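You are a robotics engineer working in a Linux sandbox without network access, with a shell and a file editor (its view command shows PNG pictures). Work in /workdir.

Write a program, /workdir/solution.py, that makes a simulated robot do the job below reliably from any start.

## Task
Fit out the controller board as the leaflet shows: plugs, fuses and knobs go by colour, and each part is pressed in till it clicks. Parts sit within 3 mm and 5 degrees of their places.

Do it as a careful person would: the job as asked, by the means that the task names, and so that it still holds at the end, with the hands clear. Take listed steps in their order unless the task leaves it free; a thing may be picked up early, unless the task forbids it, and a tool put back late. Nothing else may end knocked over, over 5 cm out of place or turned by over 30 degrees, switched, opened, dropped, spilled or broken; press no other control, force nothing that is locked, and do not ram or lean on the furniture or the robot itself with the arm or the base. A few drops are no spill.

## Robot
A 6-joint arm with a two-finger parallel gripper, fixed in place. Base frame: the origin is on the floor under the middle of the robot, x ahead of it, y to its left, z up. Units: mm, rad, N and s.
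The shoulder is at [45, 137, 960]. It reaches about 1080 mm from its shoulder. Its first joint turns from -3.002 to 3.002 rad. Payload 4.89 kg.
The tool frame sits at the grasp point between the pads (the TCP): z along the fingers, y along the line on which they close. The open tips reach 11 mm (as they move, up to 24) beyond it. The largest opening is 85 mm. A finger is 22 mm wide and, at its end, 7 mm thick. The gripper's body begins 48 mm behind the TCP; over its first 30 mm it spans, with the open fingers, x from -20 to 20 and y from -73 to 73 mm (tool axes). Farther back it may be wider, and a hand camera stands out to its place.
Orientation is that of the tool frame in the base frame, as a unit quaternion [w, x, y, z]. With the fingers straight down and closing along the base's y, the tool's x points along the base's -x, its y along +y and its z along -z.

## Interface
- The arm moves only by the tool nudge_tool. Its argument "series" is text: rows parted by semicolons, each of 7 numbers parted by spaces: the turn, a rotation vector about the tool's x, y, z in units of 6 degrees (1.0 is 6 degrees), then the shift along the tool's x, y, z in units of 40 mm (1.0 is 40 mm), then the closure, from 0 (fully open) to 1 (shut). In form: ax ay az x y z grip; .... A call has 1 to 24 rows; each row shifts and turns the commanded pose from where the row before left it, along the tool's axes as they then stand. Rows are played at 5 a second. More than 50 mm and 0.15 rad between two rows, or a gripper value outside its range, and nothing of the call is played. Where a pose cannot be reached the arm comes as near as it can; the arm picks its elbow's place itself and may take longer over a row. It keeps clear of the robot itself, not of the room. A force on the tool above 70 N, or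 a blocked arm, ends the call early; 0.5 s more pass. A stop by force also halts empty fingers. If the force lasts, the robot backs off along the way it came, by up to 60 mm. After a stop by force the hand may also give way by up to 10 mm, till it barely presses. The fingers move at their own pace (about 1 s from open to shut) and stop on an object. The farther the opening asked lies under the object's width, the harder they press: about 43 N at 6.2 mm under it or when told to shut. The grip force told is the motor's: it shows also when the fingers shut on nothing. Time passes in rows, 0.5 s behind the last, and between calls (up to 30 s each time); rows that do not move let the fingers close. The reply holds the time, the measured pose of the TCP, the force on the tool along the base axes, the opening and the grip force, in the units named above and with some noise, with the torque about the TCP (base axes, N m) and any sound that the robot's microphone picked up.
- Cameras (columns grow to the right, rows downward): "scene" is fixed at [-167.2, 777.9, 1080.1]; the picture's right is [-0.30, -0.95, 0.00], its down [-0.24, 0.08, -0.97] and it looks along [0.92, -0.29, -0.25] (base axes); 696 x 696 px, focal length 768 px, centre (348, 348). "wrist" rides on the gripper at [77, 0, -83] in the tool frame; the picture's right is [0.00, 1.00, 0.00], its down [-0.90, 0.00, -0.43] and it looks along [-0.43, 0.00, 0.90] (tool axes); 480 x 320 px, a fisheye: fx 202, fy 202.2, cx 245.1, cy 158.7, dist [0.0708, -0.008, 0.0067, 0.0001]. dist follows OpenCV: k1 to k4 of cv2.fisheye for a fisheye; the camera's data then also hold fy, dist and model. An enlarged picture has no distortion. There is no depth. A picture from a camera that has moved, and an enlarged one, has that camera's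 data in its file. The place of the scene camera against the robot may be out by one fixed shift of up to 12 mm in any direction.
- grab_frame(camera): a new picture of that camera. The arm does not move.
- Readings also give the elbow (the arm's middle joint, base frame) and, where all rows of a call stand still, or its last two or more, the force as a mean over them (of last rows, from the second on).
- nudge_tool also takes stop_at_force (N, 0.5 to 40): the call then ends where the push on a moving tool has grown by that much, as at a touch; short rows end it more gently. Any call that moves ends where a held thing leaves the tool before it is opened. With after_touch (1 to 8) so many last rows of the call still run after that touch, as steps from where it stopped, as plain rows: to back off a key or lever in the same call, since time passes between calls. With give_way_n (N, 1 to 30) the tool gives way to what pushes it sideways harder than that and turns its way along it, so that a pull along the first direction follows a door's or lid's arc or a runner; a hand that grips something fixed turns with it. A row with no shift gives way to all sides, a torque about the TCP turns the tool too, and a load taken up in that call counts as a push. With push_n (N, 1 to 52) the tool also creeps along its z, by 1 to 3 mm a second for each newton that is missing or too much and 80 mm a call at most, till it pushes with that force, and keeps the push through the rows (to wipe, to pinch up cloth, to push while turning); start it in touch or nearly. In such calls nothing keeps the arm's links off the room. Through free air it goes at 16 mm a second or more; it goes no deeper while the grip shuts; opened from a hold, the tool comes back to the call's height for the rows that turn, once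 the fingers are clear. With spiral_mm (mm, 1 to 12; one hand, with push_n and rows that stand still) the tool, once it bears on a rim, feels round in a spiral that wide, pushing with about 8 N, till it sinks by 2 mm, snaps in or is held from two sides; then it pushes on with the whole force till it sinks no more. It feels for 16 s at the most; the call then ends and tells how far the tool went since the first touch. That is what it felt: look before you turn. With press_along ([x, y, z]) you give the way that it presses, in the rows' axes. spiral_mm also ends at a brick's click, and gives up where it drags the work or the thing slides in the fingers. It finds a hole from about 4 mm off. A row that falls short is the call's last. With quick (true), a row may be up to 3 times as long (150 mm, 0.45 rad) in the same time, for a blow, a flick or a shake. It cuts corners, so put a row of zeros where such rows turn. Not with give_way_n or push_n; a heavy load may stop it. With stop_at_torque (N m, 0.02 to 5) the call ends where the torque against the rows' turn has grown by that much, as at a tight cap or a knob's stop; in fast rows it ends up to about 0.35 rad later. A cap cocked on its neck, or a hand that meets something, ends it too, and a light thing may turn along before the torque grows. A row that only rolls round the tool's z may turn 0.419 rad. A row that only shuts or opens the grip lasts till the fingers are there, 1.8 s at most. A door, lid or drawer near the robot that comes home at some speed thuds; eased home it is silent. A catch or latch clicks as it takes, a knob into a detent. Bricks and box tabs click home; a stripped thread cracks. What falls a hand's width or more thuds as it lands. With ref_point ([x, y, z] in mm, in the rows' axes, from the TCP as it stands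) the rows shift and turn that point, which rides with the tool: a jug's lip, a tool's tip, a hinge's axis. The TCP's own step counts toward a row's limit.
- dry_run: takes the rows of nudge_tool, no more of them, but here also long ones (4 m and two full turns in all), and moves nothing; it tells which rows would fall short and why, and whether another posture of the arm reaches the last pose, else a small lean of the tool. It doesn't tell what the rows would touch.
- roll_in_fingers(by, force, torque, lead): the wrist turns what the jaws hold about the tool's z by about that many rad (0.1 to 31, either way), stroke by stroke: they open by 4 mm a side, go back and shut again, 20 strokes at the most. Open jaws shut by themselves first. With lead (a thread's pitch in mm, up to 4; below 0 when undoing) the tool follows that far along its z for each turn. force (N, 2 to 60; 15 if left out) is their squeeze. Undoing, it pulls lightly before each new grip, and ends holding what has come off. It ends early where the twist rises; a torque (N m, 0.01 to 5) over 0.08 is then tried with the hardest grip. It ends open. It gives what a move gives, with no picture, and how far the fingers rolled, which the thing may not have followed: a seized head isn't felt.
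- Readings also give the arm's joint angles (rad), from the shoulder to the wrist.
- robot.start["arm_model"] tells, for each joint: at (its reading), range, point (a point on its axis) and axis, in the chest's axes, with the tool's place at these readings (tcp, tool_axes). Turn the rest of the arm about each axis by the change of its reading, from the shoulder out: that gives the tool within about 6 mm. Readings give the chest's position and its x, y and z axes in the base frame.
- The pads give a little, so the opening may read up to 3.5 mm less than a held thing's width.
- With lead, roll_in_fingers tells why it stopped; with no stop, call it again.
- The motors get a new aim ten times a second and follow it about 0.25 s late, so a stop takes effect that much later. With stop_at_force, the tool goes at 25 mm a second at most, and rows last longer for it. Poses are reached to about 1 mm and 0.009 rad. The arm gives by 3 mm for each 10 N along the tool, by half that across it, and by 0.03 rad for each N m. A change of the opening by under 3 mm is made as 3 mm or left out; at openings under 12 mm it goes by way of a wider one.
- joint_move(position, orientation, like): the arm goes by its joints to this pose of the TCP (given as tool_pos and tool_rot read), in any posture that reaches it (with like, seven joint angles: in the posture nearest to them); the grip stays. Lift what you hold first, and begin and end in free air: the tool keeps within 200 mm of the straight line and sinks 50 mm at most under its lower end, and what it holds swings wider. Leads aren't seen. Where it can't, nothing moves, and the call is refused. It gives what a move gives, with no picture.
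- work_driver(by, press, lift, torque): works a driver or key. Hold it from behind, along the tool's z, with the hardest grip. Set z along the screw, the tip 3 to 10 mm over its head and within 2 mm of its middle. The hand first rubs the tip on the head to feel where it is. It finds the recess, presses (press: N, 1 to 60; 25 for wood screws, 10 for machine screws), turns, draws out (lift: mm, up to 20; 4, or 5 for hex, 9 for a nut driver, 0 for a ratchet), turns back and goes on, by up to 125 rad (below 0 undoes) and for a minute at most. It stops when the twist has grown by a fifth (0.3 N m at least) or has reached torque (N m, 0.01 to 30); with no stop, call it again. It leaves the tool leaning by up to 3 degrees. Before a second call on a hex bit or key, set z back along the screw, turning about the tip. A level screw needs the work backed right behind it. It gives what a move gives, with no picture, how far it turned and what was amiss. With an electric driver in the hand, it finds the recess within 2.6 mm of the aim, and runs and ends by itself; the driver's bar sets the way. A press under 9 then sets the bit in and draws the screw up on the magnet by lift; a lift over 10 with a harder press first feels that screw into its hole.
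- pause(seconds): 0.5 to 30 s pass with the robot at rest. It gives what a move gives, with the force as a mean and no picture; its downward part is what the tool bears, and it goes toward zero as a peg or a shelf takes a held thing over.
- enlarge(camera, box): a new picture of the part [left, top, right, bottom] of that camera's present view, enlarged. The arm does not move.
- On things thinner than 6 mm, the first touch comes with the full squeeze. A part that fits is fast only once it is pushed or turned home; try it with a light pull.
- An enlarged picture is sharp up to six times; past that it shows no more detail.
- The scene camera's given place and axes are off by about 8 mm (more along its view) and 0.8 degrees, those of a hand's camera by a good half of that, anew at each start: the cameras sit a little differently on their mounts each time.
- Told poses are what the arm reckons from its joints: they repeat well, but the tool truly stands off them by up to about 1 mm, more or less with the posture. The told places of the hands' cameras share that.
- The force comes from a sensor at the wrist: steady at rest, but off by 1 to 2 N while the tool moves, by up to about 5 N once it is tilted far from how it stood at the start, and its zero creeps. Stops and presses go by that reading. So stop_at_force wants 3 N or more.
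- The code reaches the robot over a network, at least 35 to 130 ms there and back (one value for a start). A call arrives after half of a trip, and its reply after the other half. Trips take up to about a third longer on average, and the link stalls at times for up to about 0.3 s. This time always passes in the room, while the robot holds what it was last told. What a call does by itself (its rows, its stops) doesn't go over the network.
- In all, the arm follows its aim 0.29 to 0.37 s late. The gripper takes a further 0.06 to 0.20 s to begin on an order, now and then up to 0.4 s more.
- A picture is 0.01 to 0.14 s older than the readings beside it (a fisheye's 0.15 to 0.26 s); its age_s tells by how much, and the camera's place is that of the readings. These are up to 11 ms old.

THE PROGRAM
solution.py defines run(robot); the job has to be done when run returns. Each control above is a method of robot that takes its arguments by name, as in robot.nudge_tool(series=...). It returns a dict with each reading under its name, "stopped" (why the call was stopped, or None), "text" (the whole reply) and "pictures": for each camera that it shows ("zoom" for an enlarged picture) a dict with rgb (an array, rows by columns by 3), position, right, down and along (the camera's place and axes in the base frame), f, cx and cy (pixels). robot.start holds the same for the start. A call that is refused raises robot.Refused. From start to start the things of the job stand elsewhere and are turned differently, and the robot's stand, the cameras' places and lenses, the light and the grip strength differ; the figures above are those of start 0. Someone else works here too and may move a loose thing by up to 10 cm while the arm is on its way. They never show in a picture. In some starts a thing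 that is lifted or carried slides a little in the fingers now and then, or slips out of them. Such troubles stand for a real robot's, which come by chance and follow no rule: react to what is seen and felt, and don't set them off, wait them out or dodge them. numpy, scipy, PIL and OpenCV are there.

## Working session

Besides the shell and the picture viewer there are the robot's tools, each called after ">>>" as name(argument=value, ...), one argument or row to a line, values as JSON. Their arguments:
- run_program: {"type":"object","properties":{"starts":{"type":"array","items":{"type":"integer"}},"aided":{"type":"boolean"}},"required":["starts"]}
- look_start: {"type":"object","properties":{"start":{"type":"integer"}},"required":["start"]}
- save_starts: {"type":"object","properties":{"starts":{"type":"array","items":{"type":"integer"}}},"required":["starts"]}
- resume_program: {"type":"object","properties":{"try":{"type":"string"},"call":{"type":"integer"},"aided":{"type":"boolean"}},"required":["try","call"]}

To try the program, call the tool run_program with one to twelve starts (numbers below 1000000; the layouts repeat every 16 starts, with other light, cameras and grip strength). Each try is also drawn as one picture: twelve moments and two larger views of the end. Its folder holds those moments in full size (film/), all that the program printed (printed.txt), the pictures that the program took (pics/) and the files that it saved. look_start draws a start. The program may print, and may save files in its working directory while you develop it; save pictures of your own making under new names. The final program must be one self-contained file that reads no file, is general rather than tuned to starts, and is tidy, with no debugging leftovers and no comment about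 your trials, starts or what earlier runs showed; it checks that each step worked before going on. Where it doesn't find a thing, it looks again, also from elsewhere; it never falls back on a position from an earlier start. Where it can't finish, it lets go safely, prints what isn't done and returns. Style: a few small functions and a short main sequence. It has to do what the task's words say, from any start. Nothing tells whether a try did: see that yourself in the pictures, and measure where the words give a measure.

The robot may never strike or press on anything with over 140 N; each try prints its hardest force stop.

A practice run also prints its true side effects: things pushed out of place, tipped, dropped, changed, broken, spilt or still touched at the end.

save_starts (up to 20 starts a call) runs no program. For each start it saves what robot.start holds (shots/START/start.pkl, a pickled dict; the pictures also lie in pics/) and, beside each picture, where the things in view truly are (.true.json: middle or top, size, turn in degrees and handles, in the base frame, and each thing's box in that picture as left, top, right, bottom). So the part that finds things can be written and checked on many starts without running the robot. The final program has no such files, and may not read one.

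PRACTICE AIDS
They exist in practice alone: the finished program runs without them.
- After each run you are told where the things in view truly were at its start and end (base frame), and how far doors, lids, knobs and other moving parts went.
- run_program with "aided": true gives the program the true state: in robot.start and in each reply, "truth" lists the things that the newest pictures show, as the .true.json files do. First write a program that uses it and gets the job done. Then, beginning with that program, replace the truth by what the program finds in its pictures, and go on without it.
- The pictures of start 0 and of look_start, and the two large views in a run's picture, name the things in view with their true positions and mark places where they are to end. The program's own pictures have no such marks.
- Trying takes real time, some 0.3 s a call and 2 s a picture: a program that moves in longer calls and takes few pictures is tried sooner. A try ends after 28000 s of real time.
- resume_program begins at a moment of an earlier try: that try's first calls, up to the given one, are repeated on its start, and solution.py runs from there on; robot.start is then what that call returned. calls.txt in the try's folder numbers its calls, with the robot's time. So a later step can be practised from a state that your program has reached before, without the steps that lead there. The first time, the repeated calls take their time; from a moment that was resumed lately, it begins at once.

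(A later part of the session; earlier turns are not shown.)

```bash
cd /workdir/dev/src; cat 00_doc.py 10_geom.py 20_things.py 25_view.py
```

```text
"""Fits out the controller board: plugs, transformer, relays, cards, fuses and knobs, in the leaflet's order.

The board and the parts are found by laying their outlines over the hand camera's pictures. Each part is looked at
from close by, gripped so that the fingers have room at both ends of the move, looked at again in the fingers over
its socket, and pressed in until it clicks. A part that has moved or was dropped is searched for and taken afresh.
"""
import copy
import functools
from itertools import compress, islice, product, takewhile

import cv2
import numpy as np
from scipy.spatial.transform import Rotation

inv, norm = np.linalg.inv, np.linalg.norm
X, Y, Z = np.eye(3)


# ---------------------------------------------------------------- poses (4 x 4 matrices, mm)

def pose(rot=np.eye(3), at=(0, 0, 0)):
    rot, at = np.asarray(rot, float), np.asarray(at, float)
    out = np.zeros(np.broadcast_shapes(rot.shape[:-2], at.shape[:-1]) + (4, 4))
    out[..., :3, :3], out[..., :3, 3], out[..., 3, 3] = rot, at, 1
    return out


def shift(*at):
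    return pose(at=at)


def raised(T, height):
    return shift(0, 0, height) @ T


def turn(axis, degrees):
    return pose(Rotation.from_rotvec(np.multiply.outer(np.radians(degrees), axis)).as_matrix())


def step(vector):
    """The pose given by a shift and a rotation vector."""
    return pose(Rotation.from_rotvec(vector[..., 3:]).as_matrix(), vector[..., :3])


def unstep(T):
    return np.concatenate([T[..., :3, 3], Rotation.from_matrix(T[..., :3, :3]).as_rotvec()], -1)


def moved(T, points):
    return points @ np.swapaxes(T[..., :3, :3], -1, -2) + (T[..., None, :3, 3] if T.ndim > 2 else T[:3, 3])


def spaced(low, high, gap):
    """Middles of equal pieces, about gap long."""
    count = max(1, round((high - low) / gap))
    return low + (np.arange(count) + 0.5) * (high - low) / count


# ---------------------------------------------------------------- shapes

class Solid:
    """An upright prism: a box (size x, y) or a cylinder (size is its diameter), from z = low to high.
    One that is not exact only stands for the bulk of something more intricate."""

    def __init__(self, size, low, high, at=(0, 0), colour=None, exact=True):
        self.round, self.colour, self.low, self.high, self.exact = np.isscalar(size), colour, low, high, exact
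        half = np.ones(2) * size / 2
        angles = np.arange(20) * np.pi / 10
        ring = np.c_[np.cos(angles), np.sin(angles)] if self.round else [(1, 1), (-1, 1), (-1, -1), (1, -1)]
        self.ring = np.c_[ring * half + at, np.zeros(len(ring))]
        self.sides = np.roll(self.ring, -1, 0) - self.ring
        self.normals = np.cross(self.sides, Z) / norm(self.sides, axis=1)[:, None]
        walls = np.c_[self.normals, -(self.normals * self.ring).sum(1)]
        self.planes = np.r_[walls, [[0, 0, 1, -high], [0, 0, -1, low]]]
        self.corners = np.r_[self.ring + low * Z, self.ring + high * Z]
        self.middle, self.half = np.r_[at, (low + high) / 2], np.r_[half, (high - low) / 2]

    def edges(self, gap):
        """Rows: a point, its edge's direction, both faces' normals, whether it shows only in outline, and exact."""
        for i, (corner, side, normal) in enumerate(zip(self.ring, self.sides, self.normals)):
            length = norm(side)
            for z, face in ((self.low, -Z), (self.high, Z))[int(self.low == self.high):]:
                for s in spaced(0, length, gap):
                    yield np.r_[corner + side * s / length + z * Z, side / length, normal, face, 0, self.exact]
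            if self.high - self.low > gap:
                for z in spaced(self.low, self.high, gap):
                    yield np.r_[corner + z * Z, Z, normal, self.normals[i - 1], self.round, self.exact]

    def skin(self, gap):
        """Rows: a point of the surface and its normal times the area that it stands for."""
        rim, heights = self.ring[::2] if self.round else self.ring, spaced(self.low, self.high, gap)
        for corner, side in zip(rim, np.roll(rim, -1, 0) - rim):
            shares = spaced(0, norm(side), gap) / norm(side)
            area = np.cross(side, Z) * (self.high - self.low) / len(shares) / len(heights)
            yield from (np.r_[corner + side * s + z * Z, area] for s in shares for z in heights)
        xs, ys = (spaced(-h, h, gap) for h in self.half[:2])
        area = 4 * self.half[0] * self.half[1] / len(xs) / len(ys)
        for x, y, side in product(xs, ys, (-1, 1)):
            if not self.round or np.hypot(x, y) < self.half[0]:
                yield np.r_[self.middle + (x, y, side * self.half[2]), side * area * Z]


class Shape:
    """A rigid thing made of solids."""

    def __init__(self, solids, gap=1.5):
        self.solids, self.gap = solids, gap
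        self.planes = np.concatenate([s.planes for s in solids])
        self.firsts = np.cumsum([0] + [len(s.planes) for s in solids[:-1]])
        self.middles, self.halves = np.array([s.middle for s in solids]), np.array([s.half for s in solids])
        low, high = (self.middles - self.halves).min(0), (self.middles + self.halves).max(0)
        self.middle, self.size = (low + high) / 2, high - low
        self.edges = np.array([edge for s in solids for edge in s.edges(gap)])
        self.edges = self.edges[self.depth(self.edges[:, :3]) < 0.05]
        self.points = self.edges[:, :3]
        self.exposed = self.depth(self.points + 0.3 * (self.edges[:, 6:9] + self.edges[:, 9:12])) < -0.05
        skins = [(s.colour, np.array(list(s.skin(4)))) for s in solids if s.colour]
        self.skins = [(colour, skin[self.depth(skin[:, :3] + 0.01 * skin[:, 3:]) < 0]) for colour, skin in skins]

    def with_edges(self, kept=True):
        """The same shape with only those of these edges that are exact."""
        other = copy.copy(self)
        other.edges = self.edges[kept & (self.edges[:, 13] > 0)]
        return other

    def depth(self, points):
        """How far points lie inside."""
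        return -np.maximum.reduceat(points @ self.planes[:, :3].T + self.planes[:, 3], self.firsts, 1).min(1)

    def hides(self, points, eye):
        """Whether the shape stands between points and an eye."""
        height = points @ self.planes[:, :3].T + self.planes[:, 3] + 0.1
        slope = (eye - points) @ self.planes[:, :3].T + 1e-9
        enter = np.maximum.reduceat(np.where(slope < 0, -height / slope, 0), self.firsts, 1)
        leave = np.minimum.reduceat(np.where(slope > 0, -height / slope, 1), self.firsts, 1)
        return (np.maximum(enter, 0) < leave).any(1)

    def outline(self, eye):
        """Points and directions of the edges that show from an eye."""
        e = self.edges
        first, second = (((eye - e[:, :3]) * e[:, i:i + 3]).sum(1) > 0 for i in (6, 9))
        e = e[np.where(e[:, 12] > 0, first != second, first | second)]
        e = e[~self.hides(e[:, :3], eye)]
        return e[:, :3], e[:, 3:6]
# ---------------------------------------------------------------- the kit
# Work frame: on the table under the board's middle, x along the board toward the knobs, y toward the leaflet.
# A part's frame: at the middle of its foot, z up as it sits on the board, x along its socket.

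MAT, PCB = 6, 22  # heights over the table


def on_board(points):
    return (abs(points[..., :2]) < (114, 79)).all(-1)


def on_table(points):
    return ((points[..., :2] > (-446, -194)) & (points[..., :2] < (374, 254))).all(-1)


def row(size, base, height, xs, ys, colour=None):
    return [Solid(size, base, base + height, at, colour) for at in product(xs, ys)]


def plug(colour, width, poles):
    xs = (np.arange(poles) - (poles - 1) / 2) * 7.6
    return [Solid((width, 13.6), 8, 21.7, colour=colour), Solid((width - 3, 6.8), 0, 8, colour=colour),
            *row((4.2, 4.2), 21.7, 0, xs, (0,))]


def relay(colour):
    return [Solid((21.9, 16.7), 4, 29, colour=colour), *row((1.7, 0.7), 0, 4, (-7, 0, 7), (-5.5, 5.5))]


def fuse(colour):
    return [Solid((18.7, 5.2), 6.6, 17.4, colour=colour), Solid((19.2, 5.8), 17.4, 19.1, colour=colour),
            *row((5.1, 0.8), 0, 6.6, (-4.7, 4.7), (0,), "grey")]


def transformer(colour):
    return [Solid((29.7, 29.7), 4, 21, colour="black"), Solid(26, 23.5, 26, colour=colour, exact=False),
            Solid(21, 26, 28.5, colour=colour, exact=False)]


def card(colour):
    return [Solid((42, 1.6), 8, 38, colour=colour), Solid((34, 1.6), 0, 8),
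            Solid((24, 13.6), 9, 35, colour="grey", exact=False)]


def knob(colour):
    return [Solid(19.6, 0, 14.7, colour=colour), Solid(17.4, 14.7, 16, colour=colour), Solid(6.4, -0.15, 0)]


class Part:
    """One of the things to be fitted: its shape, its seat on the board, and its pose if that is known."""

    def __init__(self, kind, colour, x, y, z, *sizes):
        self.kind, self.colour, self.name = kind, colour, f"{colour} {kind.__name__}"
        self.shape, self.rough = (Shape(kind(colour, *sizes), gap) for gap in (1.2, 3.5))
        self.seat, self.pose, self.done = shift(x, y, PCB + z), None, False
        self.mishaps, self.shifts = 0, 0  # how often it has given trouble, and has been laid aside
        self.lost, self.misses = None, []  # a place to search round, and those where it was looked at in vain
        # The turns after which it fits as before, and those after which it only looks as before.
        self.spins = turn(Z, np.arange(0, 360, 30 if kind is knob else 180))
        self.looks = turn(Z, np.arange(0, 360, 90)) if kind is transformer else self.spins
        # How far it slides in by itself (the height left, at most), and a push that makes it click.
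        self.entry, self.force = {knob: (5.5, 26), transformer: (2.3, 35), fuse: (11, 24)}.get(kind, (11, 28))

    @property
    def middle(self):
        return moved(self.pose, self.shape.middle)

    @property
    def sunk(self):
        """Whether it has dropped all the way into its socket."""
        off = (inv(self.seat) @ self.pose)[:3]
        return norm(off[:2, 3]) < 2 and off[2, 3] < 2.4 and off[2, 2] > 0.99


def kit():
    """The parts in the leaflet's order, with their seats."""
    return [Part(plug, "green", -80, 55, 1, 16.1, 2), Part(plug, "orange", -34, 55, 1, 23.6, 3),
            Part(plug, "blue", 16, 55, 1, 23.6, 3), Part(plug, "grey", 70, 55, 1, 31.3, 4),
            Part(transformer, "copper", 27, 6, 0.4),
            *(Part(relay, "white", x, 6, 0.4) for x in (-12, -48, -84)),
            *(Part(card, "purple", 80, y, 1) for y in (24, -12)),
            *(Part(fuse, colour, x, -46, 1) for colour, x in (("red", -88), ("blue", -56), ("yellow", -24))),
            *(Part(knob, colour, x, -48, 6) for colour, x in (("red", 14), ("white", 50), ("blue", 86)))]


def plug_sockets(base, xs, y, more=0):
    return [Solid((width + more, 12.1 + more), base, base + 8.8, (x, y)) for width, x in zip((18.4, 26, 26, 33.6), xs)]


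BOARD = Shape([Solid((214, 144), PCB - 1.6, PCB), *plug_sockets(PCB, (-80, -34, 16, 70), 55),
               *row((27.3, 22.3), PCB, 10.3, (-84, -48, -12), (6,)), *row((35.3, 35.3), PCB, 10.4, (27,), (6,)),
               *row((42, 7.5), PCB, 9, (80,), (24, -12)), *row((23.6, 9.8), PCB, 7.8, (-88, -56, -24), (-46,)),
               *(solid for size, height in ((26, 0), (20.8, 0), ((13, 13), 6), (6, 16))
                 for solid in row(size, PCB, height, (14, 50, 86), (-48,)))], gap=3)
FLOORS = [Solid((640, 200), 0, MAT), Solid((222, 152), MAT, PCB - 2), BOARD.solids[0],
          *row((160, 36), MAT, 3, (-221,), (0,)), *row((46, 46), MAT, 3, (165,), (55,))]
HOLDERS = [*plug_sockets(MAT, (-280, -236, -192, -148), 62, 0.7), *row((24, 10.3), MAT, 8, (-275, -220, -165), (-62,)),
           *row((44.6, 7.6), MAT, 8.8, (250,), (68, 16))]
BYSTANDERS = [Solid((1200, 110), 0, 150, (0, 355)), Solid((200, 80), 0, 16, (-498, 102))]  # power supply and pliers
LEAFLET = Shape([Solid((420, 1.5), 0, 297)], gap=4)


class Relief:
    """The height of everything on the table, in half-millimetre cells: one layer for each sideways margin."""
    CORNER, CELLS = np.float32([-520, -260]), np.array([2000, 1200])

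    def __init__(self, fixed, placed=(), margins=(0,)):
        heights = np.zeros(self.CELLS[::-1], np.float32)
        for solid, T in [*((solid, np.eye(4)) for solid in fixed), *placed]:
            cells = (moved(T, solid.corners)[:, :2] - self.CORNER) * 2
            low, high = np.clip([cells.min(0), cells.max(0) + 1], 0, self.CELLS - 1).astype(int)
            y, x = np.ogrid[low[1]:high[1] + 1, low[0]:high[0] + 1]
            top, bottom = np.inf, -np.inf
            for a, b, c, d in solid.planes @ inv(T) + (0, 0, 1e-6, 0):
                level = -(a * (x / 2 + self.CORNER[0]) + b * (y / 2 + self.CORNER[1]) + d) / c
                top, bottom = (np.minimum(top, level), bottom) if c > 0 else (top, np.maximum(bottom, level))
            patch = heights[low[1]:high[1] + 1, low[0]:high[0] + 1]
            np.maximum(patch, np.where(top >= bottom, top, 0), out=patch)
        discs = [cv2.getStructuringElement(cv2.MORPH_ELLIPSE, (round(margin * 2) * 2 + 1,) * 2) for margin in margins]
        self.layers = cv2.merge([cv2.dilate(heights, disc) for disc in discs])

    def under(self, points):
        """The heights under points, for each margin."""
        cells = ((points[..., :2] - self.CORNER) * 2).astype(np.float32).reshape(-1, points.shape[-2], 2)
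        heights = cv2.remap(self.layers, cells, None, cv2.INTER_NEAREST, borderMode=cv2.BORDER_REPLICATE)
        return heights.reshape(*points.shape[:-1], -1)

    def gaps(self, poses, points):
        """For each pose and margin, how high the points stay over the relief."""
        gaps = [np.zeros((0, *self.layers.shape[2:]))]
        for first in range(0, len(poses), 200):
            rows = poses[first:first + 200, :3].astype(np.float32).reshape(-1, 4)
            placed = (np.c_[points, np.ones(len(points))].astype(np.float32) @ rows.T).reshape(len(points), -1, 3)
            gaps.append((placed[..., 2:] - self.under(placed)).min(0))
        return np.concatenate(gaps)


FLOOR, FITTINGS = Relief(FLOORS), Relief(FLOORS + HOLDERS + BOARD.solids)
# ---------------------------------------------------------------- pictures

# Ranges of hue, saturation and value.
COLOURS = {"green": [((75, 165), (0.2, 1), (0.15, 1))],
           "orange": [((10, 42), (0.72, 1), (0.3, 1)), ((28, 43), (0.3, 1), (0.93, 1))],
           "copper": [((5, 38), (0.68, 1), (0.15, 1))],
           "yellow": [((43, 66), (0.3, 1), (0.3, 1))],
           "red": [((-25, 11), (0.35, 1), (0.15, 1))],
           "blue": [((212, 245), (0.28, 1), (0.15, 1)), ((200, 245), (0.66, 1), (0.15, 1))],
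           "purple": [((250, 305), (0.2, 1), (0.15, 1))],
           "white": [((-30, 330), (0, 0.22), (0.55, 1))],
           "grey": [((-30, 330), (0, 0.19), (0.45, 1))],
           "black": [((-30, 330), (0, 0.25), (0, 0.5)), ((-30, 330), (0, 1), (0, 0.15))]}
AKIN = [{"red", "orange", "copper", "yellow"}, {"blue", "purple"}]  # colours that light and shade can confuse


def camera_pose(picture):
    return pose(np.c_[picture["right"], picture["down"], picture["along"]], picture["position"])


class View:
    """A picture without distortion, and where its camera stood."""

    def __init__(self, picture, frame=np.eye(4), error=np.eye(4)):
        self.pose = frame @ camera_pose(picture) @ error
        self.f, self.centre, self.rgb = picture["f"], np.array([picture["cx"], picture["cy"]]) - 0.5, picture["rgb"]
        self.free = np.ones(self.rgb.shape[:2], np.uint8)  # the pixels that count

    @property
    @functools.lru_cache(10)
    def soft(self):
        return cv2.GaussianBlur(np.sqrt(self.rgb / np.float32(255)), (0, 0), 1)

    def has(self, boxes):
        """Per pixel: whether it lies in one of these ranges of colour."""
        hsv = cv2.cvtColor(self.soft ** 2, cv2.COLOR_RGB2HSV)
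        hsv[..., 0] = (hsv[..., 0] + 30) % 360 - 30
        return np.any([cv2.inRange(hsv, *np.array(box, float).T + [[-1e-4], [1e-4]]) for box in boxes], 0)

    @functools.lru_cache(40)
    def shows(self, colour):
        """Per pixel: 1 where it has the colour, -1 where it has another, 0 where it is too dark to tell."""
        lit = self.soft.max(2) ** 2 > max(min(box[2][0] for box in COLOURS[colour]), 0.15)
        verdict = np.where(self.has(COLOURS[colour]), 1, -1.0 * lit).astype(np.float32)
        return cv2.GaussianBlur(verdict * self.free, (0, 0), 1.5)

    @functools.lru_cache(12)
    def grain(self, blur):
        """Per pixel: the products xx, xy and yy of the picture's slopes, evened out and blurred."""
        x, y = (cv2.Sobel(self.soft, -1, *order) / 4 for order in ((1, 0), (0, 1)))
        products = np.stack([np.einsum("ijk,ijk->ij", a, b) for a, b in ((x, x), (x, y), (y, y))], -1)
        products *= (self.free / (products[..., 0] + products[..., 2] + 0.05 ** 2))[..., None]
        return cv2.GaussianBlur(products, (0, 0), blur) * np.float32(np.hypot(1, blur / 1.5))

    def sees(self, point):
        """Whether a point and its surroundings are in sight."""
        at = self.pixels(inv(self.pose), point[None])
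        inside = (at > 25).all() and (at < np.array(self.free.shape[::-1]) - 25).all()
        return inside and sample(self.free, at + list(product(range(-24, 25, 8), repeat=2))).mean() > 0.4

    def pixels(self, T, points):
        """Where points of a thing show; T is its pose in the camera's frame."""
        points = moved(T, points)
        return self.centre + self.f * points[..., :2] / np.maximum(points[..., 2:], 1)

    def on_level(self, pixels, height):
        """The points at a height that pixels show."""
        rays = np.c_[(pixels - self.centre) / self.f, np.ones(len(pixels))] @ self.pose[:3, :3].T
        return self.pose[:3, 3] + rays * (height - self.pose[2, 3]) / rays[:, 2:]

    def cover(self, solids, T, spared=()):
        """Leaves out what these solids hide, but for pixels in the spared ranges of colour."""
        free = np.ones_like(self.free)
        for solid in solids:
            corners = self.pixels(inv(self.pose) @ T, solid.corners)
            hull = cv2.convexHull(np.clip(corners, -9000, 9000).astype(np.int32))
            cv2.fillConvexPoly(free, hull, 0)
            cv2.polylines(free, [hull], True, 0, 9)
        if len(spared) and not free.all():
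            free |= cv2.dilate(cv2.erode(self.has(spared).astype(np.uint8), np.ones((5, 5))), np.ones((7, 7)))
        self.free &= free


def sample(image, pixels):
    flat = pixels.astype(np.float32).reshape(-1, pixels.shape[-2], 2)
    return cv2.remap(image, flat, None, cv2.INTER_LINEAR).reshape(pixels.shape[:-1] + image.shape[2:])


def match_edges(view, shape, T, reach, slide=0):
    """For the shape's visible edges: points, normals in the picture, the nearby picture edges and their strength.
    With slide, the outline as a whole is first shifted to where it fits best."""
    points, directions = shape.outline(inv(T)[:3, 3])
    if not len(points):
        return points, np.zeros((0, 2)), np.zeros((0, 2)), np.zeros(0)
    at = view.pixels(T, points)
    along = view.pixels(T, points + 0.1 * directions) - at
    along /= norm(along, axis=1, keepdims=True) + 1e-9
    normals, offsets = along[:, ::-1] * (1, -1), np.arange(-reach - slide - 1, reach + slide + 2)
    lines = at[:, None] + normals[:, None] * offsets[:, None]
    profiles = sum(sample(view.soft, lines + along[:, None] * aside) for aside in (-2, 0, 2)) / 3
    usable = sample(view.free, lines)
    slopes = norm(profiles[:, 2:] - profiles[:, :-2], axis=2) * (usable[:, 2:] * usable[:, :-2] > 0.9)
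    offsets, rows = offsets[1:-1], np.arange(len(points))
    shifts = np.array([s for s in product(range(-slide, slide + 1, 2), repeat=2) if np.hypot(*s) <= slide])
    across = np.round(shifts @ normals.T).astype(int)
    expected = across[np.minimum(slopes, 0.1)[rows, across + reach + slide].sum(1).argmax()]
    peaks = np.pad((slopes[:, 1:-1] >= slopes[:, 2:]) & (slopes[:, 1:-1] > slopes[:, :-2]), ((0, 0), (1, 1)))
    apart = (offsets - expected[:, None]) / reach
    best = (np.minimum(slopes, 0.12) * peaks * (abs(apart) < 1) * np.exp(-1.4 * apart ** 2)).argmax(1)
    before, top, after = (slopes[rows, best + i] for i in (-1, 0, 1))
    found = offsets[best] + np.clip(0.5 * (before - after) / np.minimum(before - 2 * top + after, -1e-6), -1, 1)
    strength = peaks[rows, best] * (top > 0.02) * np.minimum(top / 0.08, 1)
    seen = usable[:, reach + slide + 1] > 0.9
    return points[seen], normals[seen], (at + normals * found[:, None])[seen], strength[seen]


def fit_edges(shape, views, place, doubt, reaches=(10, 7, 5, 4, 3, 3), slide=0):
    """The numbers x at which the shape, put at place(x, view) before each camera, lies on the pictures' edges,
    and the share of its outline that is then borne out. doubt tells how far each number may be from zero."""
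    x, doubt = np.zeros(len(doubt)), np.array(doubt)
    for round_, reach in enumerate(reaches):
        matches = [match_edges(view, shape, place(x, view), reach, slide * (round_ < 2)) for view in views]

        def misses(x):
            return np.concatenate([((view.pixels(place(x, view), points) - found) * normals).sum(1)
                                   for view, (points, normals, found, _) in zip(views, matches)])

        strength, miss = np.concatenate([match[3] for match in matches]), misses(x)
        slopes = np.stack([misses(x + nudge) - miss for nudge in np.diag(doubt) * 1e-3], 1) * 1e3
        change = np.zeros(len(x))
        for softness in (reach + slide * (round_ < 2), reach / 2, reach / 4, reach / 4):
            weighted = slopes.T * (0.1 * strength / (1 + ((miss + slopes @ change) / softness) ** 2))
            change = -np.linalg.solve(weighted @ slopes + np.eye(len(x)), weighted @ miss + x / doubt)
        x = x + change * doubt
    return x, (strength * (abs(misses(x)) < 1.5)).sum() / max(len(strength), 20)
```

```bash
cd /workdir/dev/src; cat 27_find.py 30_hand.py 40_cell.py
```

```text
# ---------------------------------------------------------------- finding parts

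RESTS = np.array([turn(Z, yaw) @ lie for lie, span in ((turn(X, 90), 360), (turn(Y, 90), 360), (np.eye(4), 180))
                  for yaw in range(0, span, 15)])
FLIPS = np.array([np.eye(4), turn(X, 180), *turn(Z, (45, 90, 135)), *turn(Y, (90, 270)), *turn(X, (90, 270))])
TUMBLES = pose(Rotation.random(700, random_state=0).as_matrix())
RANDOM = np.random.default_rng(0)


def in_the_open(points):
    """Whether points stand out of the holders and sockets."""
    return points[..., 2] > FITTINGS.under(points)[..., 0] - 1.5


def likeness(part, views, poses, blur):
    """How well the part, at each of the poses, explains the pictures' colours and edges. blur is in mm."""
    shape, total = part.rough, 0
    edges, points = shape.edges.astype(np.float32), moved(poses, shape.points)
    ground = np.where(poses[:, 2:3, 2] > 0.97, FLOOR.under(points)[..., 0], FITTINGS.under(points)[..., 0])
    buried = (ground - points[..., 2] - 1.5).clip(0, 3).sum(1)
    exposed = shape.exposed * in_the_open(points)
    skins = [(colour, skin.astype(np.float32), in_the_open(moved(poses, skin[:, :3]))) for colour, skin in shape.skins]
    for view in views:
        T = (inv(view.pose) @ poses).astype(np.float32)
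        eyes = -(T[:, None, :3, 3] @ T[:, :3, :3])[:, 0]
        distance = norm(eyes, axis=1).mean()
        for colour, skin, bare in skins:
            facing = np.maximum(eyes @ skin[:, 3:].T - (skin[:, :3] * skin[:, 3:]).sum(1), 0) / distance
            total += (facing * bare * sample(view.shows(colour), view.pixels(T, skin[:, :3]))).sum(1)
        first, second = (eyes @ edges[:, i:i + 3].T > (edges[:, :3] * edges[:, i:i + 3]).sum(1) for i in (6, 9))
        at = view.pixels(T, edges[:, :3])
        x, y = np.moveaxis(view.pixels(T, edges[:, :3] + edges[:, 3:6]) - at, -1, 0)
        xx, xy, yy = np.moveaxis(sample(view.grain(max(1, round(blur * view.f / distance))), at), -1, 0)
        across = ((xx - yy) * (y * y - x * x) - 4 * xy * x * y) / (x * x + y * y + 1e-6)
        weight = np.where(edges[:, 12] > 0, first != second, first | second) * exposed * sample(view.free, at)
        total += 5 * shape.gap * (weight * (np.clip(across, 0, 1) - 0.25)).sum(1)
    return total / max(len(views), 1) - 2 * shape.gap * buried - 30 * (poses[:, 2, 2] < -0.8)


def climb(part, views, poses, spread, blurs):
    """Improves each pose by trying others round it, ever nearer. Gives the poses, the best first."""
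    middle = shift(*part.shape.middle)
    for round_, blur in enumerate(blurs):
        tries = RANDOM.normal(size=(len(poses), 48, 6)) * spread * 0.8 ** round_
        tries[:, 0] = 0
        near = (poses @ middle)[:, None] @ step(tries.reshape(-1, 6)).reshape(-1, 48, 4, 4) @ inv(middle)
        scores = likeness(part, views, near.reshape(-1, 4, 4), blur).reshape(-1, 48)
        best = np.take_along_axis(tries, np.argsort(-scores)[:, :5, None], 1)
        poses = poses @ middle @ step(np.average(best, 1, (4, 2, 2, 1, 1))) @ inv(middle)
    return poses[np.argsort(-likeness(part, views, poses, blurs[-1]))]


def sharpen(part, views, T, doubt=(3, 3, 3, 0.2, 0.2, 0.2)):
    """A nearby pose that lies exactly on the pictures' edges, and the share of the outline that does."""
    middle = shift(*part.shape.middle)
    shape = part.shape.with_edges(in_the_open(moved(T, part.shape.points)))
    x, share = fit_edges(shape, views, lambda x, view: inv(view.pose) @ T @ middle @ step(x) @ inv(middle),
                         doubt, (12, 9, 7, 5, 4, 3, 3))
    return T @ middle @ step(x) @ inv(middle), share


def polish(part, views, poses):
    """The best pose near these or near their look-alikes: its likeness, the pose and its share of the outline."""
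    middle, spread = shift(*part.shape.middle), np.array([2, 2, 2, 0.17, 0.17, 0.17])
    poses = climb(part, views, poses, spread, (1.5, 1.5, 1.5, 1, 1, 1))
    poses = np.r_[poses[1:4], poses[0] @ middle @ FLIPS @ inv(middle)]
    poses = climb(part, views, poses, spread * 0.8, (1.5, 1.5, 1, 1, 1, 0.6, 0.6))
    cosines = np.einsum("aij,bij->jab", poses[:, :3, :3], poses[:, :3, :3])
    alike = (cosines[2] > 0.95) & ((abs(cosines[0]) > 0.95) | (part.kind is knob))
    fits = [sharpen(part, views, T) for T in poses[~np.tril(alike, -1).any(1)][:4]]
    scores = likeness(part, views, np.array([T for T, _ in fits]), 0.3)
    return (scores.max(), *fits[scores.argmax()])


def locate(part, views, spot):
    """The best pose of a part near a spot, however it lies; as polish gives it."""
    views = [view for view in views if view.sees(spot)]
    if len(views) < 2:
        return -np.inf, None, 0
    rests = RESTS @ shift(*-part.shape.middle)
    rests = pose(at=np.outer(-moved(rests, part.rough.points)[..., 2].min(1), Z)) @ rests
    floors = (PCB, PCB + 9) if on_board(spot) else (1, MAT + 1)
    offsets = pose(at=list(product((-6, 0, 6), (-6, 0, 6), floors)))
    poses = shift(*spot[:2], 0) @ offsets @ rests[:, None]
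    scores = likeness(part, views, poses.reshape(-1, 4, 4), 2).reshape(poses.shape[:2])
    best = np.argsort(-scores.max(1))[:14]
    standing = [*(shift(*holder.middle[:2], MAT + 1) for holder in HOLDERS), raised(part.seat, 1), raised(part.seat, 8)]
    poses = [*poses[best, scores.argmax(1)[best]], *(T for T in standing if norm(T[:2, 3] - spot[:2]) < 14)]
    if part.pose is not None:
        poses.append(part.pose)
    if part.mishaps:
        poses.extend(tumbled(part, views, spot))
    score, T, share = polish(part, views, np.array(poses))
    return score if on_table(moved(T, part.shape.middle)) else -np.inf, T, share


def tumbled(part, views, spot):
    """The likeliest poses of a part that may have come to rest aslant, with its coloured bulk at a spot."""
    bulk = np.mean([solid.middle for solid in part.shape.solids if solid.colour == part.colour], 0)
    poses = (pose(at=spot + np.outer((-8, 0, 8), Z))[:, None] @ TUMBLES @ shift(*-bulk)).reshape(-1, 4, 4)
    poses = poses[np.argsort(-likeness(part, views, poses, 2.5))[:30]]
    return climb(part, views, poses, np.array([3, 3, 3, 0.15, 0.15, 0.15]), (2, 2, 2))[:8]


def tint(colour, views, grid):
    """The share of the views in which points show a colour."""
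    pixels = [view.pixels(inv(view.pose), grid) for view in views]
    level = sum(sample(view.shows(colour), at).clip(0) for view, at in zip(views, pixels))
    return level / np.maximum(sum(sample(view.free, at) for view, at in zip(views, pixels)), 1)


def spots(colour, views, bare):
    """Places that stand out in a colour, the clearest first. What the bare board shows does not count."""
    grid = np.stack(np.meshgrid(np.arange(-450, 390, 2.0), np.arange(-200, 260, 2.0), 0), -1)[:, :, 0]
    peaks = np.zeros(grid.shape[:2])
    for off, on in ((14, PCB + 6), (26, PCB + 16), (26, PCB + 28)):
        layer = np.dstack([grid[..., :2], np.where(on_board(grid), on, off)])
        level = (tint(colour, views, layer) - on_board(grid) * tint(colour, bare, layer)).clip(0)
        level = cv2.GaussianBlur(level, (0, 0), 3) - cv2.GaussianBlur(level, (0, 0), 10)
        grid[level > peaks], peaks = layer[level > peaks], np.maximum(peaks, level)
    tops = (peaks == cv2.dilate(peaks, np.ones((11, 11)))) & (peaks > 0.07) & on_table(grid)
    return grid[tops][np.argsort(-peaks[tops])]


def find(parts, views, bare):
    """Gives the parts that have no pose those that the pictures bear out best, clear of the other parts."""
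    wanted = [part for part in parts if part.pose is None]
    found, taken = [], [part.middle for part in parts if part.pose is not None]
    for colour in dict.fromkeys(part.colour for part in wanted):
        kinds = {part.name: part for part in wanted if part.colour == colour}
        places = [spot for spot in spots(colour, views, bare) if all(norm((spot - other)[:2]) > 10 for other in taken)]
        for spot, part in product(places[:20], kinds.values()):
            score, T, share = locate(part, views, spot)
            if score > 0 and on_board(spot):
                score -= max(0, likeness(part, [view for view in bare if view.sees(spot)], T[None], 0.3)[0])
            if score > 0:
                misses = sum(norm(moved(T, part.shape.middle) - miss) < 12 for miss in part.misses)
                found.append((score * share * 0.2 ** misses, T, part.name))
    for score, T, name in sorted(found, key=lambda entry: -entry[0]):
        part = next((part for part in wanted if part.name == name and part.pose is None), None)
        if part and all(norm(moved(T, part.shape.middle) - other) > 14 for other in taken):
            part.pose = T
            taken.append(part.middle)
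            note("found", name, part.middle.round(), round(score))  # dev
# ---------------------------------------------------------------- the arm and its hand

DOWN = turn(Y, 180)


class Trouble(Exception):
    """A step did not work out."""


class Unsafe(Exception):
    """Going on could do harm."""


def tip(width):
    """How far the fingertips reach beyond the TCP: they swing on an arc."""
    return np.sqrt(57.15 ** 2 - (width / 2 - 6.2) ** 2) - 33.15


@functools.cache
def fingers(width):
    """Pads and their backings, in the tool frame."""
    end = tip(width)
    return Shape([Solid(size, end - 37.5, end - short, (0, side * (width / 2 + out))) for side in (-1, 1)
                  for size, out, short in (((22, 6.5), 3.25, 0), ((14.5, 7), 10, 6.5))], gap=2)


@functools.cache
def body(width):
    """Points on the rest of the hand: knuckles, links, housing, plug box and camera."""
    solids = [*row((28, 30), tip(width) - 60, 23.5, (0,), (-width / 2 - 15, width / 2 + 15)),
              Solid((40, min(width + 84, 146)), -55, -35), Solid((40, 146), -100, -55), Solid(80, -200, -100),
              Solid((24, 34), -120, -83, (-42, 0)), Solid((34, 30), -115, -81, (80, 0))]
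    return np.array([entry[:3] for solid in solids for entry in (*solid.edges(9), *solid.skin(18))])


class Hand:
    """Moves the tool. Poses are given in the work frame, which is the base frame until the board is found."""

    def __init__(self, robot):
        self.robot, self.reading, self.frame, self.closure = robot, robot.start, np.eye(4), 0.0
        self.clicks, self.knocks = 0, 0  # how many it has heard, and how often it has run into something
        self.lens = robot.start["pictures"]["wrist"]
        self.camera, self.camera_error = inv(self.pose) @ camera_pose(self.lens), np.eye(4)
        # The arm's lengths and offsets, for telling which poses it reaches.
        model = robot.start["arm_model"]
        points, across = np.array(model["point"] + [model["tcp"]]), np.array(model["axis"][1])
        self.side, self.inset = (points[6] - points[[0, 4]]) @ across
        points -= np.outer((points - points[0]) @ across, across)
        self.shoulder = points[1] + robot.start["chest position"]
        self.arm = norm(points[1] - points[3]) + norm(points[3] - points[4])
        self.wrist = norm(np.cross(points[5] - points[7], model["axis"][6]))
        self.length = abs((points[5] - points[7]) @ model["axis"][6])

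    @property
    def pose(self):
        w, x, y, z = self.reading["tool_rot"]
        return inv(self.frame) @ pose(Rotation.from_quat([x, y, z, w]).as_matrix(), self.reading["tool_pos"])

    @property
    def width(self):
        return self.reading["gripper_width"]

    def posture(self, T, spare=True):
        """For tool poses: whether the arm reaches them, its last joint's angle and the middles of its wrist joints.
        With spare, some room is left for corrections."""
        T = self.frame @ T
        axis = T[..., :3, 2]
        second = T[..., :3, 3] - self.length * axis
        out = second - self.shoulder
        swing = np.arctan2(out[..., 1], out[..., 0])
        swing = swing - np.arcsin(np.minimum(self.side / norm(out[..., :2], axis=-1), 1))
        across = np.stack([-np.sin(swing), np.cos(swing), 0 * swing], -1)
        link = np.cross(across, axis)
        bend = norm(link, axis=-1)
        link = link / np.maximum(bend, 1e-9)[..., None]
        first = second + self.wrist * link
        stretch = norm(first - self.inset * across - self.shoulder, axis=-1)
        roll = np.arctan2(-(link * T[..., :3, 1]).sum(-1), (link * T[..., :3, 0]).sum(-1))
        fine = (stretch < self.arm - 5 - 8 * spare) & (stretch > 300)
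        fine = fine & (bend > 0.28 + 0.07 * spare) & (abs(roll) < 2.995 - 0.05 * spare)
        joints = np.stack([second, first, first - self.inset * across], -2)
        return fine, roll, moved(inv(self.frame), joints)

    def way(self, *poses, stride=48, sweep=0.14):
        """Steps through poses: straight, and rolling the way round that the last joint allows."""
        steps = []
        for start, goal in zip(poses, poses[1:]):
            ends = []
            for T in (start, goal):
                axis = np.cross(-Z, T[:3, 2])
                lean = axis * np.arctan2(norm(axis), -T[2, 2]) / max(norm(axis), 1e-9)
                upright = Rotation.from_rotvec(-lean).as_matrix() @ T[:3, :3] @ DOWN[:3, :3]
                ends.append(np.r_[T[:3, 3], lean, np.arctan2(upright[1, 0], upright[0, 0])])
            change = ends[1] - ends[0]
            rolled = self.posture(start)[1] - self.posture(goal)[1]
            change[6] += 2 * np.pi * np.round((rolled - change[6]) / (2 * np.pi))
            count = int(max(norm(change[:3]) / stride, (norm(change[3:6]) + abs(change[6])) / sweep)) + 1
            q = ends[0] + np.outer(np.arange(1, count + 1) / count, change)
            steps.append(step(q[:, :6]) @ turn(Z, np.degrees(q[:, 6])) @ DOWN)
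        return np.concatenate(steps)

    def follow(self, poses, rest=2, **options):
        """Plays poses as rows, then rests; tells why it was stopped, if it was."""
        poses = np.array([self.pose, *poses])
        steps = unstep(inv(poses[:-1]) @ poses[1:]) if len(poses) > 1 else []
        rows = [[*s[3:] / np.radians(6), *s[:3] / 40, self.closure] for s in [*steps, *np.zeros((rest, 6))]]
        for first in range(0, len(rows), 24):
            series = ";".join(" ".join(f"{value:.5f}" for value in values) for values in rows[first:first + 24])
            self.reading = self.robot.nudge_tool(series=series, **options)
            self.clicks += self.reading.get("heard", "").count("snap")
            trace(self, len(rows), options)  # dev
            if self.reading["stopped"]:
                self.knocks += "passed its limit" in self.reading["stopped"]
                break
        return self.reading["stopped"]

    def go(self, goal, stride=48, **options):
        return self.follow(self.way(self.pose, goal, stride=stride), **options)

    def open_to(self, width):
        closure = float(np.clip(1 - width / 85, 0, 1))
        if closure != self.closure:
            self.closure = closure
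            self.follow([], rest=1)

    def enlarge(self, point, half):
        """An enlarged picture round a point, as the hand camera sees it now."""
        x, y, z = moved(inv(self.pose @ self.camera @ self.camera_error), point)
        lens, angle = self.lens, np.arctan2(np.hypot(x, y), z)
        radius = lens["f"] * angle * np.polyval([*lens["dist"][::-1], 1], angle ** 2)
        centre = np.array([lens["cx"], lens["cy"]]) + radius * np.array([x, y]) / max(np.hypot(x, y), 1e-9)
        centre = np.clip(centre, half, np.array(lens["rgb"].shape[1::-1]) - half).astype(int)
        box = [int(value) for value in (*centre - half, *centre + half)]
        picture = self.robot.enlarge(camera="wrist", box=box)["pictures"]["zoom"]
        return View(picture, inv(self.frame), self.camera_error)
# ---------------------------------------------------------------- moving about and looking

CARRY = 70  # the height at which the empty hand travels
MARGINS = (0.5, 1.5, 3, 7)
SLANTS = np.array([turn(Z, round_) @ turn(Y, slant) @ turn(Z, roll) @ DOWN for slant in range(0, 71, 10)
                   for round_ in range(0, 360, 20 if slant else 360) for roll in range(0, 360, 15)])


class Cell:
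    """The hand, and what is known of the table."""

    def __init__(self, robot):
        self.hand, self.parts, self.move = Hand(robot), kit(), None  # move: the one under way, if a part is held
        self.astray, self.surveys, self.bare = True, 0, None  # astray: the board has to be found; bare: views of it
        self.leaflet = shift(115, 118, 0) @ turn(X, -30)  # a place to keep clear of until it has been seen
        self.map()

    def map(self, *without):
        """Renews the relief from the parts' poses."""
        parts = [part for part in self.parts if part.pose is not None and part not in without]
        placed = [(LEAFLET.solids[0], self.leaflet), *((solid, p.pose) for p in parts for solid in p.shape.solids)]
        self.relief = Relief(FLOORS + HOLDERS + BOARD.solids + BYSTANDERS, placed, MARGINS)

    def room(self, poses, width, spare=True):
        """Whether the arm reaches these poses with its wrist and the hand's body clear of everything."""
        fine, _, joints = self.hand.posture(poses, spare)
        round_joint = 62 * np.array([-Z, Y, (Y - Z) / 2 ** 0.5, (X - Z) / 2 ** 0.5, (-X - Z) / 2 ** 0.5])
        wrist = (joints[:, :, None] + round_joint).reshape(len(poses), -1, 3)
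        fine &= (wrist[..., 2] > self.relief.under(wrist)[..., -1]).all(1)
        fine[fine] = self.relief.gaps(poses[fine], body(round(width)))[:, -1] > 5
        return fine

    def route(self, start, goal, width, held):
        """A way between two poses that passes over everything on the table, low if a part is held; or None."""
        hand, points = self.hand, np.r_[fingers(round(width)).points[::4], body(round(width)), held]

        def lifted(poses, height):
            return pose(at=np.outer(np.maximum(0, height - moved(poses, points)[..., 2].min(1)), Z)) @ poses

        middle = shift(0, -60, 100) @ turn(Z, 90) @ DOWN
        for detour, height in product(([], [middle]), (32, 50, 72, 110) if len(held) else (CARRY, 110)):
            ends = lifted(np.array([start, *detour, goal]), height)
            over = lifted(np.r_[ends[:1], hand.way(*ends, stride=14, sweep=0.046)], height)
            if self.room(over[1:], width, False).all() and (self.relief.gaps(over[1:], points)[:, -1] > 7).all():
                return np.r_[hand.way(start, over[0]), over[3::3], over[-1:], hand.way(over[-1], goal)]
        return None

    def travel(self, goals):
        """Goes to the first of these poses to which there is a way, and tells which it was."""
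        held = self.move.held if self.move else np.zeros((0, 3))
        for index, goal in enumerate(goals):
            way = self.route(self.hand.pose, goal, self.hand.width, held)
            if way is not None:
                stopped = self.hand.follow(way, rest=3)
                if stopped:
                    raise Trouble(stopped)
                return index
        raise Trouble("there is no way there")

    def look(self, point, side, distance=175, half=40):
        """An enlarged picture of a point, taken from as near to a direction as can be."""
        hand = self.hand
        hand.open_to(85)
        sight = hand.camera @ turn(X, half / 7)
        backs = [shift(0, 0, -far) @ inv(sight) for far in (distance, distance + 60)]
        poses = np.concatenate([shift(*point) @ SLANTS @ back for back in backs])
        off = np.arccos(np.clip(-(poses @ sight)[:, :3, 2] @ side / norm(side), -1, 1))
        swing = norm(poses[:, :3, 2] - hand.pose[:3, 2], axis=1)
        swing += abs(hand.posture(poses)[1] - hand.posture(hand.pose)[1])
        cost = off + 0.05 * swing + 0.15 * (1 + poses[:, 2, 2]) + np.repeat((0, 0.25), len(SLANTS))
        chunks = (chunk[self.room(chunk, 85)] for chunk in np.array_split(poses[np.argsort(cost)], 40))
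        goals = (T for chunk in chunks for T in chunk[self.relief.gaps(chunk, fingers(85).points[::4])[:, -1] > 25])
        self.travel(islice(goals, 60))
        return self.picture(point, half)

    def picture(self, point, half):
        """An enlarged picture from where the hand is, without the fingers."""
        view = self.hand.enlarge(point, half)
        view.cover(fingers(round(self.hand.width)).solids, self.hand.pose)
        return view

    def cover_fitted(self, views, sought=None):
        """Leaves the fitted parts out of pictures, but not where a sought part's colour shows in front of them."""
        for view, part in product(views, self.parts):
            if part.done:
                distinct = sought and any(sought.colour in group and part.colour not in group for group in AKIN)
                view.cover(part.shape.solids, part.seat, COLOURS[sought.colour] if distinct else ())
```

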